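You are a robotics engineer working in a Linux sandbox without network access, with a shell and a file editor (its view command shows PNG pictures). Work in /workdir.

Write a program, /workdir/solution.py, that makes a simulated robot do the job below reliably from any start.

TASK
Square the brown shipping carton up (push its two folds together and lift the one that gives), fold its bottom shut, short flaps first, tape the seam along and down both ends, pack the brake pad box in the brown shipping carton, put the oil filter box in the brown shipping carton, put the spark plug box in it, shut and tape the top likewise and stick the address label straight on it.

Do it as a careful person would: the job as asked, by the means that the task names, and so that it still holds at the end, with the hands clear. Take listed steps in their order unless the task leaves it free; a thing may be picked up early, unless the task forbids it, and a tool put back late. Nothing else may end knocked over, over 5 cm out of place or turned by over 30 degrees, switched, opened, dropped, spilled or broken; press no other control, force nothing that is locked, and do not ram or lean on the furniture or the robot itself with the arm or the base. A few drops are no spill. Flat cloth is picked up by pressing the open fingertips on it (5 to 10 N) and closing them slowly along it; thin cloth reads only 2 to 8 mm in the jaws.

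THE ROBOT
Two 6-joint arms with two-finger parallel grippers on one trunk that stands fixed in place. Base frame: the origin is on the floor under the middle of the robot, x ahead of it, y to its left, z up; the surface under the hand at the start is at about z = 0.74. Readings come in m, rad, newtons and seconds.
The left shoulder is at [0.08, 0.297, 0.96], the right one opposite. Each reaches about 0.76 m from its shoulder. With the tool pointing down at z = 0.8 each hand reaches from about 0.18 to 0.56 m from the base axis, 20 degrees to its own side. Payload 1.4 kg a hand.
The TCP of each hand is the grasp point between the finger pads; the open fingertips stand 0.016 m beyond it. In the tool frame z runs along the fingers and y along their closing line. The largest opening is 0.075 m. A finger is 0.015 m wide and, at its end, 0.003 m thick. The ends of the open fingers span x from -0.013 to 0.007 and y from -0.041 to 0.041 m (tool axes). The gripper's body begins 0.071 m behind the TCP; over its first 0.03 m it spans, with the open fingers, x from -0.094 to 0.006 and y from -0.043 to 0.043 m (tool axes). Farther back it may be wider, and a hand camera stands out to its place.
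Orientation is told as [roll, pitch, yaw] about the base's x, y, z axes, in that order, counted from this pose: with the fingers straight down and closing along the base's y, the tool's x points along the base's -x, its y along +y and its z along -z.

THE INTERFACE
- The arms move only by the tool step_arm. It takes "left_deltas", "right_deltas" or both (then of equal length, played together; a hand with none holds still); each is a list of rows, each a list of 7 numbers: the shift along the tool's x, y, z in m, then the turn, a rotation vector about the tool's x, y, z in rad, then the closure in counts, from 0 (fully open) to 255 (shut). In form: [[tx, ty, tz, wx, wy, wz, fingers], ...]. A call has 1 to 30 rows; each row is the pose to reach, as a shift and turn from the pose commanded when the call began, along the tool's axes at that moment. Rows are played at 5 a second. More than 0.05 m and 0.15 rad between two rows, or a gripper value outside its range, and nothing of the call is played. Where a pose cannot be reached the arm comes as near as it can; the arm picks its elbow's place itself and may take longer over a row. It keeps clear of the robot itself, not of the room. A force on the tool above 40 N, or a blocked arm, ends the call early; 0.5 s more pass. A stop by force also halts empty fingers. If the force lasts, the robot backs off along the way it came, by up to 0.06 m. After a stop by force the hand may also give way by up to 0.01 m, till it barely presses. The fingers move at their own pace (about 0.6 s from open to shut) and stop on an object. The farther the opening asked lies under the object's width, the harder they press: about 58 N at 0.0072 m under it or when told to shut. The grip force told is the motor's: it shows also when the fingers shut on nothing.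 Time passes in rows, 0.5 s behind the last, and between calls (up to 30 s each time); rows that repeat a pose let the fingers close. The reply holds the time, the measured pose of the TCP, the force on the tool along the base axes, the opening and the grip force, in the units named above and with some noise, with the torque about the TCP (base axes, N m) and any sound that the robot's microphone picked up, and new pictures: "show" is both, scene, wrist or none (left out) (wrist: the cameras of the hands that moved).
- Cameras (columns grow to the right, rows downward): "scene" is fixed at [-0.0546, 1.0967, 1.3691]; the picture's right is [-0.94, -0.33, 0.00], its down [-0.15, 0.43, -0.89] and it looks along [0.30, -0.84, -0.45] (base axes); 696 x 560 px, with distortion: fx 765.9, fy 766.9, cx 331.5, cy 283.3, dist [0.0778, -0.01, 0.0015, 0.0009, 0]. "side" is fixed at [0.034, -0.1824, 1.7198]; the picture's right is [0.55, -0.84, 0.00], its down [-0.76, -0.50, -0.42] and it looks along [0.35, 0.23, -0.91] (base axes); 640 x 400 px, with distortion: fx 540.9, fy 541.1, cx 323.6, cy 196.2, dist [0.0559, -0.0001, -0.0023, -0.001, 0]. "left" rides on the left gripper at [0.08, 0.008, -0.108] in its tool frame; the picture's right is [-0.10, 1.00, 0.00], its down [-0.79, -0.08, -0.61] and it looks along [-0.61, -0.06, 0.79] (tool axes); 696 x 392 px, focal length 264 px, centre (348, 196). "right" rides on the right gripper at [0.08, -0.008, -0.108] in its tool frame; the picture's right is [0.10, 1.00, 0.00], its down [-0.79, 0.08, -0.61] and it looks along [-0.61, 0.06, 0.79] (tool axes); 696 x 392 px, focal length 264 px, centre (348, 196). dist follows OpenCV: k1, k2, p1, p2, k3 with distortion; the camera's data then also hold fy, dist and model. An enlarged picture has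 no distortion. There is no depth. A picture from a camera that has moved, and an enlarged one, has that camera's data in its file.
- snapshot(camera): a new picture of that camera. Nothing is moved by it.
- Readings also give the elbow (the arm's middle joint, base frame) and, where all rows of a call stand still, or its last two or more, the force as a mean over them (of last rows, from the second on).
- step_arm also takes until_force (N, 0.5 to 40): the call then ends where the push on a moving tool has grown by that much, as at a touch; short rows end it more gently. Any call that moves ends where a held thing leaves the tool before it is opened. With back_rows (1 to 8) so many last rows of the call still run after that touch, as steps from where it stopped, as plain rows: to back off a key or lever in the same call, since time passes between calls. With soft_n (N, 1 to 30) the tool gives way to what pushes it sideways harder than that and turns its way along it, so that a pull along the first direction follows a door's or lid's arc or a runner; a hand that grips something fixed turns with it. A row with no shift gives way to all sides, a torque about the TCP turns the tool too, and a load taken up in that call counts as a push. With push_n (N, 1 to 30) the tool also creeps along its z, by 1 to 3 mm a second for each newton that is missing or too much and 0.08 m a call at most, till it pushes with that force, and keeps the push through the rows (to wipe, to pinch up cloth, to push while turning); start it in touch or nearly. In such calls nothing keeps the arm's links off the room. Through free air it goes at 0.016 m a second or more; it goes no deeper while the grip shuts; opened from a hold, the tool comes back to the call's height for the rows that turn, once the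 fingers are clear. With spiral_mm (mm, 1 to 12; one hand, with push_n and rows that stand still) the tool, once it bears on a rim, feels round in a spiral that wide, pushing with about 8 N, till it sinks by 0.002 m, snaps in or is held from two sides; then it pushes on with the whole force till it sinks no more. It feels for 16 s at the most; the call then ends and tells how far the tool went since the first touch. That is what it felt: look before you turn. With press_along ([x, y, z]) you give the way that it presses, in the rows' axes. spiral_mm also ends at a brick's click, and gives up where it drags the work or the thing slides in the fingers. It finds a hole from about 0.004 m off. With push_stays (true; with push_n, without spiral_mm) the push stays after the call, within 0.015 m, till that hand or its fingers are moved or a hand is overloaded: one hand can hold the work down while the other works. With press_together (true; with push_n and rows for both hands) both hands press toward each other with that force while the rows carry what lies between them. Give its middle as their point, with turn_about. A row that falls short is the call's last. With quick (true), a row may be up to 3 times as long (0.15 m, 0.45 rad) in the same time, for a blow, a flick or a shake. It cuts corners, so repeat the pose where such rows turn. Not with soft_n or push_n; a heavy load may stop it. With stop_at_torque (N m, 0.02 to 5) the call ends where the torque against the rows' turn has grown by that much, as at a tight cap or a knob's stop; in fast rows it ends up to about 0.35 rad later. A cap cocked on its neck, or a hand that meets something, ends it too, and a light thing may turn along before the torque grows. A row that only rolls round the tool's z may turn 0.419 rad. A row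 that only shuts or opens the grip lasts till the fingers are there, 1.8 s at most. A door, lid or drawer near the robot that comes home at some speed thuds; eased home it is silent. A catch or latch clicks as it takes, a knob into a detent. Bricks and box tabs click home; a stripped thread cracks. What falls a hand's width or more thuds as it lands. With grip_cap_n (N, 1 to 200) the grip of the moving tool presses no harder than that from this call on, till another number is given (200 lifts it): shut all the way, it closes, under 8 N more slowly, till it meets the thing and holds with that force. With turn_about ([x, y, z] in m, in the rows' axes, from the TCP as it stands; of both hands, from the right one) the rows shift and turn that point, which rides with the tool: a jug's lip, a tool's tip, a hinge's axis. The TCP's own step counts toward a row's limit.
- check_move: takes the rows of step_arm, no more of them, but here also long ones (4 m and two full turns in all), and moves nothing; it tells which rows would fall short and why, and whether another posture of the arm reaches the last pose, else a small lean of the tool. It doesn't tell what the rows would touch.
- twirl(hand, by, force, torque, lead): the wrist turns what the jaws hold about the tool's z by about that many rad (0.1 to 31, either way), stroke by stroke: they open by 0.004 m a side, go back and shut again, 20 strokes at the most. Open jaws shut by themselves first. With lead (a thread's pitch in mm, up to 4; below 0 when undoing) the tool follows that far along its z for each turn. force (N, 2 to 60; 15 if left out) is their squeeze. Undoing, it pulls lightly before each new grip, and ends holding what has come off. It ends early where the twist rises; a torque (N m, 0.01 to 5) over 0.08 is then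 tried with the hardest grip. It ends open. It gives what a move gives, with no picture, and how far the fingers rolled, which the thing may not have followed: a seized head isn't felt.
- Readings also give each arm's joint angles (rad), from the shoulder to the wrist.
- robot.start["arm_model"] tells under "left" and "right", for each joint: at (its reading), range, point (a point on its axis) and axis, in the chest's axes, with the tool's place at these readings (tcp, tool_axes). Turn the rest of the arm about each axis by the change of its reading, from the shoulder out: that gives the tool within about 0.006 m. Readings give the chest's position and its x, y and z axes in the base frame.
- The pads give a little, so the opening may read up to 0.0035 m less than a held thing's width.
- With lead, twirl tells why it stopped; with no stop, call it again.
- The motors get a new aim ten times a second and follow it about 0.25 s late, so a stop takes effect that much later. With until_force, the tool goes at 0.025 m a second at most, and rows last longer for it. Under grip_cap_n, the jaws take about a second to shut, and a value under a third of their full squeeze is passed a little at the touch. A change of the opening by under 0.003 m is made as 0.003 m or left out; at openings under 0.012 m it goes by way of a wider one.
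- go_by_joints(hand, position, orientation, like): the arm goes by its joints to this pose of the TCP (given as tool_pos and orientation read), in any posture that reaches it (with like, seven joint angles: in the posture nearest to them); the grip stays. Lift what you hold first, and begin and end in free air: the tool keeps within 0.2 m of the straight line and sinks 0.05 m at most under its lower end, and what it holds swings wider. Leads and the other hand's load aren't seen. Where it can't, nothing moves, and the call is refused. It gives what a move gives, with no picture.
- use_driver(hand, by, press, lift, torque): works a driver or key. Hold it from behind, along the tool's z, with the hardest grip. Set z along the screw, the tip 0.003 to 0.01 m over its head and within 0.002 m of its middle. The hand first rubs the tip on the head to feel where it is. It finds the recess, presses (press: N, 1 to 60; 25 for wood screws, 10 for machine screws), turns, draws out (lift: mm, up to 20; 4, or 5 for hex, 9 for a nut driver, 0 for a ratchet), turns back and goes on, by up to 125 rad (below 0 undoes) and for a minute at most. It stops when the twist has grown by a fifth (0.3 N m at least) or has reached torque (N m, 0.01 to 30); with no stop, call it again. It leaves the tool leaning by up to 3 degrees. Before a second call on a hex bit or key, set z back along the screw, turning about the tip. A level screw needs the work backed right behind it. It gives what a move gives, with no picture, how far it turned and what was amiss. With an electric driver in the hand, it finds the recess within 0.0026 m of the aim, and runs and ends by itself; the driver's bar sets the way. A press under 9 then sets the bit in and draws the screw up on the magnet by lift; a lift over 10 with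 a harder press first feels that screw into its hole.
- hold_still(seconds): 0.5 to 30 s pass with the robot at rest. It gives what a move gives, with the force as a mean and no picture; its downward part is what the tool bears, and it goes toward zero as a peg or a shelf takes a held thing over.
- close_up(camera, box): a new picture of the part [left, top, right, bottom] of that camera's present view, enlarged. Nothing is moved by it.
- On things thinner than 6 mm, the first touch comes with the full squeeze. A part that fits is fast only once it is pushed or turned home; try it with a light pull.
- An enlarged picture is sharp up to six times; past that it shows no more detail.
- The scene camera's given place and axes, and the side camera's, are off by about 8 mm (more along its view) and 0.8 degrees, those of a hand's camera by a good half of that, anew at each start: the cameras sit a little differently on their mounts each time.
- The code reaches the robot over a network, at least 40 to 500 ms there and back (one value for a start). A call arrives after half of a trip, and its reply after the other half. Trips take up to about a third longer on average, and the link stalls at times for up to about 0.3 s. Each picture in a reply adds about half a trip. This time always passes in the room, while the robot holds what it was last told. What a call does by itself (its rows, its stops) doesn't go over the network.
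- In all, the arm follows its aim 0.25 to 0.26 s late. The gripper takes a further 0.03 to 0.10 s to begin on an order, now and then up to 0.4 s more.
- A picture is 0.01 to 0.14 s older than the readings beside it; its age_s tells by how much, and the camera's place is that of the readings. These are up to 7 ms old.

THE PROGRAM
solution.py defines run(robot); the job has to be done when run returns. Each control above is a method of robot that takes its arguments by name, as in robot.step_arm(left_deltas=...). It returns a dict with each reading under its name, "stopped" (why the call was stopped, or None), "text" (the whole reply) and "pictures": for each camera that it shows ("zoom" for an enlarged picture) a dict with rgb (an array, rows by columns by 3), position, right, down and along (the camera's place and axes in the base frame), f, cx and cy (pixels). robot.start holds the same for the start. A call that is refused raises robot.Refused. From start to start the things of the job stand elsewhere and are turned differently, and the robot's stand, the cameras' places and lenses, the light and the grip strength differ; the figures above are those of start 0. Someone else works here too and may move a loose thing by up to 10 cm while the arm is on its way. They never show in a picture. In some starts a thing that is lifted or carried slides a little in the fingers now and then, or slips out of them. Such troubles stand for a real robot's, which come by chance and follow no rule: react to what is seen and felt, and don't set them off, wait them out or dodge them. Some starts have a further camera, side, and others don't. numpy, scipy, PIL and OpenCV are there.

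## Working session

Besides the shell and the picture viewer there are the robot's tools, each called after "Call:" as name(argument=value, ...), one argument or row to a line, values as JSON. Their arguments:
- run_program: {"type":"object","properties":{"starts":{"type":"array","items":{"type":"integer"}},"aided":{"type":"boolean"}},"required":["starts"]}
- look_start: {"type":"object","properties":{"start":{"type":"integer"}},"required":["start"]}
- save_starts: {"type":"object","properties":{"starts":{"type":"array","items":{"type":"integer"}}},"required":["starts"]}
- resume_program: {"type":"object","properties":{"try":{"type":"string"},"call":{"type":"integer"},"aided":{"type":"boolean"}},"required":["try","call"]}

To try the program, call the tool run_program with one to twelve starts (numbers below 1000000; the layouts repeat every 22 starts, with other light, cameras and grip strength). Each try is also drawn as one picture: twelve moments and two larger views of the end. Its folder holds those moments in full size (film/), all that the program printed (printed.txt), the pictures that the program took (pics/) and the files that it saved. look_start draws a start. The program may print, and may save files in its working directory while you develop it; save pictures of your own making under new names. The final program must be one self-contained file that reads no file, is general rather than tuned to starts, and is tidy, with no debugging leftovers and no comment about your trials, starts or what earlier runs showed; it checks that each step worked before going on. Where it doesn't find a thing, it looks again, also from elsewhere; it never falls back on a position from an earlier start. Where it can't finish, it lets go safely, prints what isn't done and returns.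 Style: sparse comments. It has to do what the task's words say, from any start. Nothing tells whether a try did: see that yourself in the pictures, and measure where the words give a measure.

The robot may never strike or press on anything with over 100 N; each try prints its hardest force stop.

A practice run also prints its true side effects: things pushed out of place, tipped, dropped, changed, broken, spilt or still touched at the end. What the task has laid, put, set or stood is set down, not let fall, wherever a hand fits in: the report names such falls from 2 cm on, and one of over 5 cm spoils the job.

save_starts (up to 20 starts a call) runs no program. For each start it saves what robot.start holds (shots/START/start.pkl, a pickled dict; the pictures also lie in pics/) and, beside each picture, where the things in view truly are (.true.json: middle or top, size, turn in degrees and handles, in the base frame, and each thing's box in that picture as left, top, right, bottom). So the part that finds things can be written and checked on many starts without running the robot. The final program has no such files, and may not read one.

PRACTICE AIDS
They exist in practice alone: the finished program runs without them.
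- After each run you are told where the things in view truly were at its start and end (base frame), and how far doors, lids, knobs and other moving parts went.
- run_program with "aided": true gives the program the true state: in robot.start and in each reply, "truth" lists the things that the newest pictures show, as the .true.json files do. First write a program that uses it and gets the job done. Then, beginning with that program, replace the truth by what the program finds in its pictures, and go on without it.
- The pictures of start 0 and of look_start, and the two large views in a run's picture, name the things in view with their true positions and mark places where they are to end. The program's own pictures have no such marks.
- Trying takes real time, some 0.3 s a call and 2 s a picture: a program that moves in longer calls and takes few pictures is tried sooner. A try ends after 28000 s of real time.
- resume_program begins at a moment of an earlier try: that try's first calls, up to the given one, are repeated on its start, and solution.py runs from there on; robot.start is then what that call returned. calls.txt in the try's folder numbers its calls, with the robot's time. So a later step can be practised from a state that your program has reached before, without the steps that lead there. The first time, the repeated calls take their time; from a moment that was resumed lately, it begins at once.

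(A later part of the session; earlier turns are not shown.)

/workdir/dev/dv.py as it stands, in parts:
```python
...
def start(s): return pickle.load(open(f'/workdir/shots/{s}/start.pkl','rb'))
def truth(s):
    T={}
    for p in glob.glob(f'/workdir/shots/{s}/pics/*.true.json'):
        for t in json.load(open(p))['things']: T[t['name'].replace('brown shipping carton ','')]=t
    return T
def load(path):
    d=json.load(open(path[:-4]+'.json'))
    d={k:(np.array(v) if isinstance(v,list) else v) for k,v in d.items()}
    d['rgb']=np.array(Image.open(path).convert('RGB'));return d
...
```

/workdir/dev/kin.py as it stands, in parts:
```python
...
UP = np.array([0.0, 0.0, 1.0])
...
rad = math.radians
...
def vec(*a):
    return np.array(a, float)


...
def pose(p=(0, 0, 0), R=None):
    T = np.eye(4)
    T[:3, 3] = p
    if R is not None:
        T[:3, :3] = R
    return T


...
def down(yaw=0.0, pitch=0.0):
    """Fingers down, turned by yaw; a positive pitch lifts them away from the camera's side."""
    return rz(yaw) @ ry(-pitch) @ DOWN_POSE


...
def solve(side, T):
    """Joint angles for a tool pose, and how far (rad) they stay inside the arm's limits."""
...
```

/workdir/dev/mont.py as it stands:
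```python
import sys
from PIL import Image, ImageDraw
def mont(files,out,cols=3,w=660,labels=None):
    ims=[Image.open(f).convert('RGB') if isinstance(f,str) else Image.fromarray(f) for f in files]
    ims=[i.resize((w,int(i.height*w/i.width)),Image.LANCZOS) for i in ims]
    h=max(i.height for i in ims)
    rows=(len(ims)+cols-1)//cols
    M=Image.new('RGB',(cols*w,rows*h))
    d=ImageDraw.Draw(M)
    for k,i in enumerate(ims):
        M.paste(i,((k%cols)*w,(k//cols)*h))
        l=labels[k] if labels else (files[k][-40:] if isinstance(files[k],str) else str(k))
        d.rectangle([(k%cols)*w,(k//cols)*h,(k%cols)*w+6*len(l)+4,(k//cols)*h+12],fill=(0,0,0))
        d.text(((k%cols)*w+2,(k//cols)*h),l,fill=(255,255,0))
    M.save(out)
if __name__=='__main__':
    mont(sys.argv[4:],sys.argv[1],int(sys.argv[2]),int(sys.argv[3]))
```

Call:
run_program(
  starts=[2],
  aided=true,
)

```text
start 2: the program ran to its end; ended at 119 s after 79 calls; force stops 2, the hardest at 41 N; side effects: order is still touched; picture: runs/015_start2/film.png
truly, at the start (base frame, m): brown shipping carton middle [0.502, 0.044, 0.742], turned -92.0 degrees; brake pad box middle [0.478, 0.267, 0.754], turned 5.0 degrees; brown shipping carton inside top [0.457, 0.046, 0.818], turned -92.0 degrees; oil filter box middle [0.681, 0.178, 0.761], turned -159.0 degrees; spark plug box middle [0.401, 0.404, 0.752], turned -125.0 degrees; address label middle [0.585, -0.314, 0.815], turned -92.0 degrees; brown shipping carton left bottom flap middle [0.418, 0.077, 0.748], turned to 0.0 degrees (shut 90.0, open 0.0); brown shipping carton front bottom flap middle [0.413, 0.047, 0.742], turned to 0.0 degrees (shut 90.0, open 0.0); brown shipping carton back bottom flap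 middle [0.408, -0.103, 0.751], turned to 0.0 degrees (shut 90.0, open 0.0); brown shipping carton left wall middle [0.503, 0.074, 0.748], turned to 2.0 degrees (shut 90.0, open 0.0); brown shipping carton right bottom flap middle [0.411, -0.133, 0.744], turned to -0.0 degrees (shut 90.0, open 0.0); brown shipping carton back wall middle [0.497, -0.106, 0.751], turned to 178.0 degrees (shut 90.0, open 0.0); brown shipping carton left top flap middle [0.587, 0.071, 0.748], turned to 0.0 degrees (shut 90.0, open 0.0); brown shipping carton front top flap middle [0.59, 0.041, 0.742], turned to 0.0 degrees (shut 90.0, open 0.0); brown shipping carton back top flap middle [0.585, -0.109, 0.751], turned to 0.0 degrees (shut 90.0, open 0.0)
truly, at the end (base frame, m): brown shipping carton middle [0.482, 0.119, 0.759], turned -113.0 degrees; brake pad box middle [0.478, 0.265, 0.754], turned 5.0 degrees; brown shipping carton inside top [0.453, 0.132, 0.842], turned -113.0 degrees; oil filter box middle [0.681, 0.178, 0.761], turned -159.0 degrees; spark plug box middle [0.401, 0.404, 0.752], turned -125.0 degrees; address label middle [0.585, -0.314, 0.815], turned -92.0 degrees; brown shipping carton right wall middle [0.412, -0.047, 0.762], turned to 2.0 degrees (shut 90.0, open 0.0); brown shipping carton left wall middle [0.495, 0.147, 0.766], turned to 2.0 degrees (shut 90.0, open 0.0); brown shipping carton left bottom flap middle [0.418, 0.179, 0.78], turned to -1.2 degrees (shut 90.0, open 0.0); brown shipping carton back wall middle [0.425, -0.019, 0.768], turned to 178.0 degrees (shut 90.0, open 0.0); brown shipping carton right bottom flap middle [0.335, -0.014, 0.775], turned to 0.1 degrees (shut 90.0, open 0.0); brown shipping carton front bottom flap middle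 [0.402, 0.154, 0.774], turned to 1.7 degrees (shut 90.0, open 0.0); brown shipping carton left top flap middle [0.572, 0.114, 0.753], turned to -1.3 degrees (shut 90.0, open 0.0); brown shipping carton back bottom flap middle [0.344, 0.015, 0.782], turned to 0.0 degrees (shut 90.0, open 0.0); brown shipping carton back top flap middle [0.505, -0.054, 0.755], turned to -0.9 degrees (shut 90.0, open 0.0); brown shipping carton front top flap middle [0.563, 0.085, 0.746], turned to 1.8 degrees (shut 90.0, open 0.0)
truly, parts that move: brown shipping carton left bottom flap turns from 90 (shut) to 0 (open) degrees: 0 at the start, -1.2 to 0 on the way, -1.2 at the end; brown shipping carton front bottom flap turns from 90 (shut) to 0 (open) degrees: 0 at the start, 0 to 1.7 on the way, 1.7 at the end; brown shipping carton back bottom flap turns from 90 (shut) to 0 (open) degrees: 0 at the start, 0 to 0 on the way, 0 at the end; brown shipping carton left wall turns from 90 (shut) to 0 (open) degrees: 2 at the start, 2 to 9.2 on the way, 2 at the end; brown shipping carton right bottom flap turns from 90 (shut) to 0 (open) degrees: -0 at the start, -0 to 0.1 on the way, 0.1 at the end; brown shipping carton back wall turns from 90 (shut) to 0 (open) degrees: 178 at the start, 170.8 to 178 on the way, 178 at the end; brown shipping carton left top flap turns from 90 (shut) to 0 (open) degrees: 0 at the start, -1.3 to 0 on the way, -1.3 at the end; brown shipping carton front top flap turns from 90 (shut) to 0 (open) degrees: 0 at the start, 0 to 1.8 on the way, 1.8 at the end
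15 ,  0.1187,  0.0071]), array([-0.0168, -0.2728,  0.0116])]
[array([-0.0145,  0.1181,  0.0076]), array([-0.019, -0.246,  0.017])]
#32 P6 lift0: lw=2 c=[0.494, 0.076, 0.742] yaw=-101.0 tilt=0 FL=[-2  4  9] FR=[-1 -4  0]
#33 P12 lift0: lw=2 c=[0.494, 0.076, 0.742] yaw=-101.0 tilt=0 FL=[-2  8  8] FR=[ 0 -8 -1]
#34 P12 lift0.015: lw=2 c=[0.495, 0.076, 0.747] yaw=-101.0 tilt=3 FL=[-2  8  8] FR=[ 1 -9 -4]
#35 P20 lift0.015: lw=9 c=[0.494, 0.076, 0.742] yaw=-101.0 tilt=0 FL=[-1 15  8] FR=[  0 -14  -3]
[array([-0.0162,  0.1123,  0.0083]), array([-0.0198, -0.2376,  0.0377])]
#37 released: lw=2 c=[0.484, 0.088, 0.749] yaw=-102.0 tilt=3 FL=[ 0 -1 -4] FR=[0 2 3]
variant 25 14 0.002 table [array([-0.0193,  0.1208,  0.006 ]), array([-0.0233, -0.2765,  0.007 ])]
  stop 51 stopped in row 2 (right hand): the force on the tool passed its limit at 41 N (the readings are from after the
[array([-0.0173,  0.1195,  0.008 ]), array([-0.0222, -0.2697,  0.0131])]
#52 P6 lift0: lw=2 c=[0.483, 0.102, 0.742] yaw=-103.0 tilt=0 FL=[1 6 4] FR=[ -6 -12  10]
#53 P12 lift0: lw=2 c=[0.484, 0.102, 0.742] yaw=-103.0 tilt=0 FL=[ 0 10  5] FR=[ -6 -17  10]
#54 P12 lift0.015: lw=4 c=[0.484, 0.102, 0.742] yaw=-103.0 tilt=0 FL=[ 0 11  3] FR=[ -2 -13  -4]
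#55 P20 lift0.015: lw=6 c=[0.484, 0.102, 0.742] yaw=-103.0 tilt=0 FL=[ 5 16  4] FR=[ -4 -20  -4]
#56 P28 lift0.015: lw=7 c=[0.485, 0.103, 0.742] yaw=-103.0 tilt=0 FL=[ 6 23  4] FR=[ -5 -26  -2]
[array([-0.024 ,  0.1123,  0.0085]), array([ 0.0099, -0.2242,  0.0353])]
#58 released: lw=2 c=[0.485, 0.114, 0.763] yaw=-108.0 tilt=6 FL=[ 0 -2 -4] FR=[3 4 0]
  stop 63 stopped in row 7 (right hand): the force on the tool passed its limit at 40 N (the readings are from after the
variant 35 35 0.002 table [array([-0.0145,  0.1155,  0.0324]), array([-0.0221, -0.2768,  0.0155])]
[array([-0.0151,  0.1161,  0.0322]), array([-0.0185, -0.243 ,  0.0157])]
#73 P6 lift0: lw=2 c=[0.485, 0.12, 0.758] yaw=-112.0 tilt=7 FL=[ 5  6 10] FR=[ 1 -3 -1]
#74 P12 lift0: lw=2 c=[0.485, 0.119, 0.758] yaw=-112.0 tilt=7 FL=[ 5 10  8] FR=[-1 -9 -2]
#75 P12 lift0.015: lw=2 c=[0.485, 0.12, 0.761] yaw=-112.0 tilt=9 FL=[4 9 6] FR=[-1 -8 -5]
#76 P20 lift0.015: lw=2 c=[0.485, 0.12, 0.761] yaw=-112.0 tilt=9 FL=[ 6 15  7] FR=[ -4 -15  -5]
#77 P28 lift0.015: lw=2 c=[0.485, 0.12, 0.761] yaw=-112.0 tilt=9 FL=[ 4 20  7] FR=[ -3 -22  -6]
[array([-0.0176,  0.1053,  0.0291]), array([-0.0202, -0.2353,  0.0403])]
#79 released: lw=2 c=[0.482, 0.119, 0.759] yaw=-113.0 tilt=9 FL=[-5 -3  8] FR=[-4  1 10]
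```

```bash
cd /workdir && head -16 runs/015_start2/printed.txt | cut -c1-200
```

```text
variant 35 5 0.002 table [array([-0.0158,  0.1224,  0.0071]), array([-0.0203, -0.2764,  0.0091])]
[array([-0.0159,  0.1221,  0.0073]), array([-0.0216, -0.2471,  0.0113])]
#14 P6 lift0: lw=2 c=[0.506, 0.057, 0.742] yaw=-94.0 tilt=0 FL=[-6  8 12] FR=[ 0 -4  0]
#15 P12 lift0: lw=2 c=[0.51, 0.056, 0.742] yaw=-95.0 tilt=0 FL=[-4 10  9] FR=[-3 -9  5]
#16 P12 lift0.015: lw=2 c=[0.51, 0.056, 0.745] yaw=-95.0 tilt=2 FL=[-4 11  8] FR=[-2 -9 -4]
#17 P20 lift0.015: lw=2 c=[0.511, 0.056, 0.745] yaw=-95.0 tilt=2 FL=[ 0 16  6] FR=[ -2 -16  -2]
#18 P28 lift0.015: lw=7 c=[0.511, 0.056, 0.742] yaw=-96.0 tilt=0 FL=[-1 22  7] FR=[ -2 -23  -1]
[array([-0.0096,  0.1124,  0.0097]), array([-0.0265, -0.2249,  0.0297])]
#20 released: lw=2 c=[0.495, 0.067, 0.747] yaw=-96.0 tilt=2 FL=[-1 -1 -4] FR=[-2  2  9]
variant 35 35 0.005 table [array([-0.015 ,  0.1187,  0.0071]), array([-0.0168, -0.2728,  0.0116])]
[array([-0.0145,  0.1181,  0.0076]), array([-0.019, -0.246,  0.017])]
#32 P6 lift0: lw=2 c=[0.494, 0.076, 0.742] yaw=-101.0 tilt=0 FL=[-2  4  9] FR=[-1 -4  0]
#33 P12 lift0: lw=2 c=[0.494, 0.076, 0.742] yaw=-101.0 tilt=0 FL=[-2  8  8] FR=[ 0 -8 -1]
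#34 P12 lift0.015: lw=2 c=[0.495, 0.076, 0.747] yaw=-101.0 tilt=3 FL=[-2  8  8] FR=[ 1 -9 -4]
#35 P20 lift0.015: lw=9 c=[0.494, 0.076, 0.742] yaw=-101.0 tilt=0 FL=[-1 15  8] FR=[  0 -14  -3]
[array([-0.0162,  0.1123,  0.0083]), array([-0.0198, -0.2376,  0.0377])]
```

View /workdir/runs/015_start2/film.png

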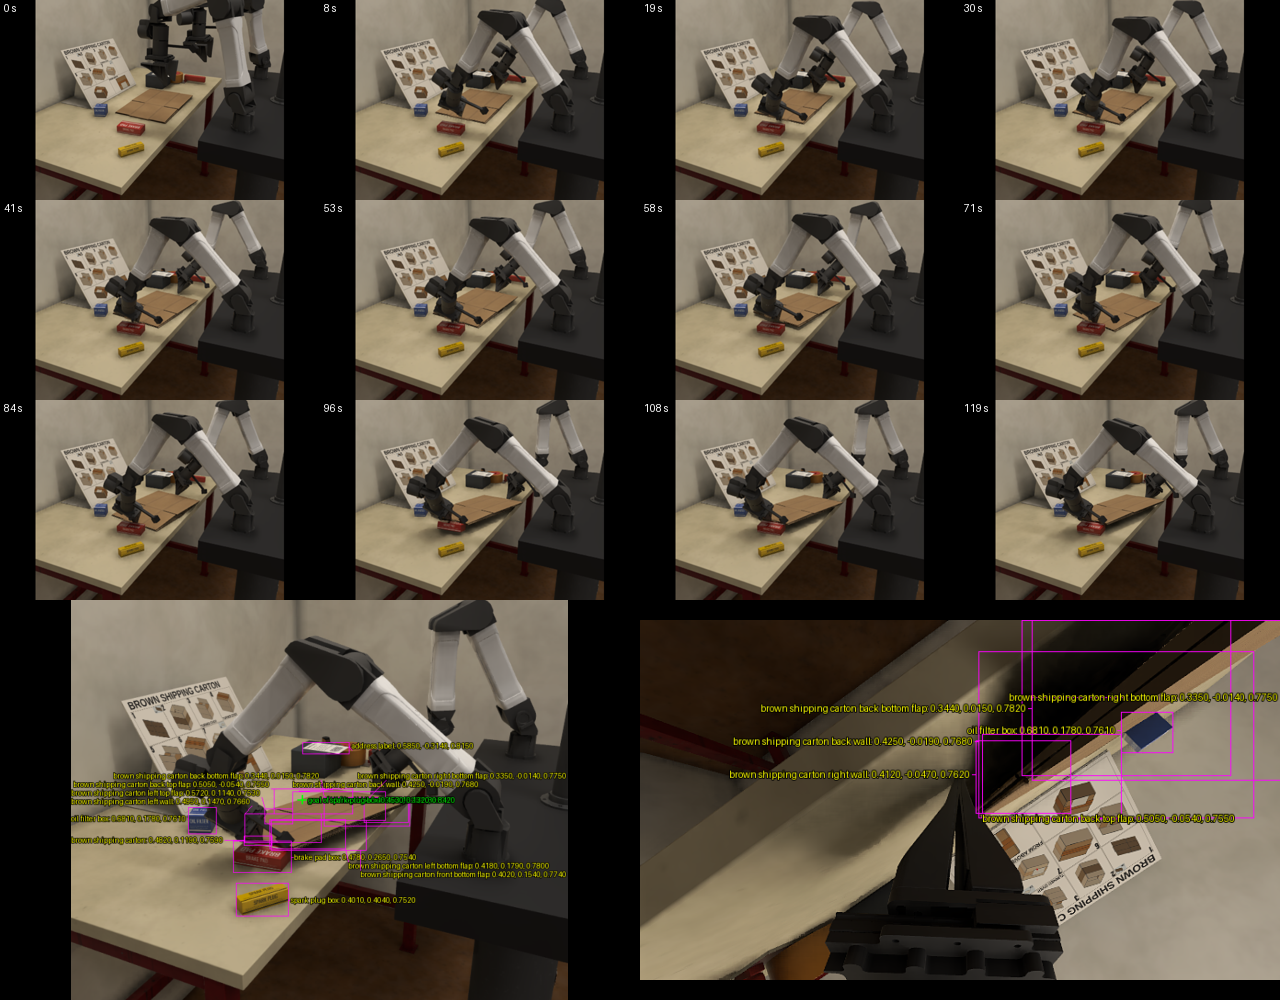

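```bash
cd /workdir
cat > dev/f3.py <<'E'
from dv import *
ROLLER=vec(0.229,-0.037,0.029)
def gunpose(roller,s,phi):
    gx=-UP*math.cos(phi)-s*math.sin(phi); gz=np.cross(UP,s); R=np.column_stack([gx,np.cross(gz,gx),gz])
    return pose(roller-R@ROLLER,R)
A=[(-0.13,-0.05,5),(-0.117,0.012,10),(0,0.012,15),(0.105,0.012,15),(0.18,0.0,15),(0.13,-0.075,10)]
B=[(-0.13,-0.05,5),(-0.117,0.012,10),(0,0.012,30),(0.105,0.012,45),(0.12,-0.07,45),(0.12,-0.07,30)]
for name,path in (('air',A),('roll',B)):
 for rev in (0,1):
  for x in (0.34,0.42,0.49):
    out=[]
    for p in (0,15,30,45,60):
      if rev and p>45: continue
      H=pose((0.025,0,0.026),down(0,rad(p))) if not rev else pose((0.0,0,0.026),down(math.pi,-rad(p)))
      for y in (-0.08,0,0.08):
        for a in range(0,360,10):
          s=vec(math.cos(rad(a)),math.sin(rad(a)),0);m=9
          for top in (0.92,0.845):
            for u,h,phi in path:
              m=min(m,solve('right',gunpose(vec(x,y,top+h)+u*s,s,rad(phi))@H)[1])
              if m<0: break
            if m<0: break
          if m>0.05: out.append((round(float(m),2),p,y,a))
    print(name,'rev',rev,'x',x,len(out),sorted(out)[::-1][:9])
E
python3 dev/f3.py
```

```text
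air rev 0 x 0.34 2 [(0.22, 15, -0.08, 190), (0.08, 30, -0.08, 190)]
air rev 0 x 0.42 0 []
air rev 0 x 0.49 0 []
air rev 1 x 0.34 79 [(0.84, 15, 0.08, 150), (0.83, 15, 0.08, 140), (0.8, 30, 0, 150), (0.74, 30, 0, 140), (0.73, 15, 0.08, 160), (0.71, 30, -0.08, 140), (0.69, 15, 0, 130), (0.68, 15, 0, 140), (0.67, 30, -0.08, 130)]
air rev 1 x 0.42 60 [(0.88, 15, 0, 130), (0.86, 15, 0.08, 140), (0.81, 30, -0.08, 130), (0.78, 15, 0, 140), (0.78, 15, -0.08, 120), (0.73, 15, 0.08, 150), (0.68, 30, -0.08, 140), (0.68, 15, 0, 150), (0.66, 15, 0, 120)]
air rev 1 x 0.49 40 [(0.93, 15, 0, 130), (0.93, 15, -0.08, 120), (0.8, 15, -0.08, 130), (0.7, 15, -0.08, 140), (0.7, 0, 0.08, 130), (0.68, 15, 0, 140), (0.68, 15, -0.08, 110), (0.66, 0, 0, 110), (0.64, 0, 0.08, 140)]
roll rev 0 x 0.34 0 []
roll rev 0 x 0.42 0 []
roll rev 0 x 0.49 0 []
roll rev 1 x 0.34 62 [(0.75, 15, 0.08, 160), (0.68, 15, 0.08, 150), (0.64, 15, 0, 150), (0.63, 30, 0, 160), (0.6, 0, 0.08, 130), (0.57, 30, 0.08, 150), (0.56, 15, 0.08, 140), (0.55, 15, 0.08, 170), (0.54, 30, 0, 150)]
roll rev 1 x 0.42 49 [(0.73, 15, 0.08, 150), (0.73, 15, 0, 140), (0.72, 15, 0.08, 140), (0.68, 0, 0.08, 130), (0.67, 15, 0, 150), (0.62, 15, -0.08, 130), (0.62, 0, 0, 120), (0.61, 30, -0.08, 140), (0.6, 15, 0, 130)]
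roll rev 1 x 0.49 37 [(0.79, 15, -0.08, 130), (0.74, 15, 0, 130), (0.73, 0, 0.08, 130), (0.68, 15, 0, 140), (0.67, 0, 0, 120), (0.66, 15, -0.08, 140), (0.66, 15, -0.08, 120), (0.61, 0, -0.08, 110), (0.57, 0, 0.08, 140)]
```

```bash
cd /workdir
python3 - <<'E'
import sys;sys.path.insert(0,'dev')
from dv import *
L=pickle.load(open('runs/015_start2/log.pkl','rb'))
print(sum(l['real'] for l in L),L[-1]['r']['clock'])
L=pickle.load(open('runs/008_start21/log.pkl','rb'))
for t in L[-1]['r']['truth']:
    if 'carton' in t['name']: print({k:v for k,v in t.items() if k not in('box','moves','shut_open')})
for s in range(22):
    T=truth(s)
    print(s,{k[:7]:(t['centre'][:2],t['yaw']) for k,t in T.items() if k in('leaflet','red tape gun','label feeder')},T.get('leaflet',{}).get('size'),T.get('leaflet',{}).get('tilt'))
ims=[]
for s in (1,6,10,13,8,16):
    ims.append(start(s)['pictures']['scene']['rgb'])
mont(ims,'tmp/a.png',3,600)
E
```

```text
283.4222056865692 119.1
{'name': 'brown shipping carton', 'centre': [0.364, 0.044, 0.742], 'size': [0.21, 0.101, 0.004], 'yaw': -85.0, 'tilt': 0, 'foot_top_z': [0.74, 0.743]}
{'name': 'brown shipping carton inside', 'top': [0.32, 0.04, 0.818], 'size': [0.198, 0.138], 'yaw': -85.0}
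{'name': 'brown shipping carton left bottom flap', 'centre': [0.272, 0.127, 0.817], 'handles': [[0.243, 0.119, 0.841]], 'axis': [0.02, -0.21, 0.98], 'pivot': [0.31, 0.131, 0.817], 'now': 0.9}
{'name': 'brown shipping carton left wall', 'centre': [0.356, 0.135, 0.817], 'axis': [-1.0, -0.08, 0.0], 'pivot': [0.358, 0.117, 0.89], 'now': 77.9}
{'name': 'brown shipping carton right bottom flap', 'centre': [0.29, -0.085, 0.816], 'handles': [[0.26, -0.083, 0.793]], 'axis': [-0.02, 0.21, -0.98], 'pivot': [0.328, -0.082, 0.816], 'now': -0.1}
{'name': 'brown shipping carton left top flap', 'centre': [0.441, 0.142, 0.817], 'handles': [[0.471, 0.144, 0.817]], 'axis': [-0.02, 0.21, -0.98], 'pivot': [0.403, 0.139, 0.817], 'now': 0.0}
{'name': 'brown shipping carton right wall', 'centre': [0.374, -0.078, 0.817], 'axis': [-1.0, -0.08, 0.0], 'pivot': [0.373, -0.061, 0.743], 'now': 77.9}
{'name': 'brown shipping carton back bottom flap', 'centre': [0.278, 0.005, 0.892], 'handles': [[0.251, -0.031, 0.892]], 'axis': [0.08, -1.0, 0.0], 'pivot': [0.316, 0.008, 0.892], 'now': 0.1}
{'name': 'brown shipping carton back wall', 'centre': [0.367, 0.013, 0.892], 'axis': [-1.0, -0.08, 0.0], 'pivot': [0.376, -0.092, 0.89], 'now': 102.1}
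{'name': 'brown shipping carton right top flap', 'centre': [0.459, -0.071, 0.816], 'handles': [[0.489, -0.069, 0.816]], 'axis': [0.02, -0.21, 0.98], 'pivot': [0.421, -0.074, 0.816], 'now': -0.1}
0 {'label f': ([0.395, -0.289], -101.0), 'red tap': ([0.435, -0.469], 1.0)} None None
1 {} None None
2 {} None None
3 {'label f': ([0.5, -0.429], -97.0), 'leaflet': ([0.753, -0.198], -97.0)} [0.42, 0.193, 0.265] 0
4 {'label f': ([0.445, -0.248], -82.0)} None None
5 {'leaflet': ([0.653, -0.007], -87.0), 'label f': ([0.534, -0.319], -98.0)} [0.42, 0.193, 0.265] 0
6 {'label f': ([0.721, -0.319], -84.0)} None None
7 {'label f': ([0.512, -0.366], -84.0)} None None
8 {'label f': ([0.482, -0.35], -79.0)} None None
9 {'red tap': ([0.447, -0.532], 1.0), 'label f': ([0.527, -0.387], -91.0)} None None
10 {} None None
11 {} None None
12 {} None None
13 {} None None
14 {'label f': ([0.411, -0.368], -107.0), 'leaflet': ([0.656, -0.208], -94.0)} [0.42, 0.193, 0.265] 0
15 {'label f': ([0.523, -0.354], -93.0)} None None
16 {'label f': ([0.531, -0.283], -91.0)} None None
17 {} None None
18 {'label f': ([0.636, -0.298], -77.0)} None None
19 {} None None
20 {} None None
21 {'label f': ([0.489, -0.332], -87.0), 'leaflet': ([0.696, -0.06], -87.0)} [0.42, 0.193, 0.265] 0
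```

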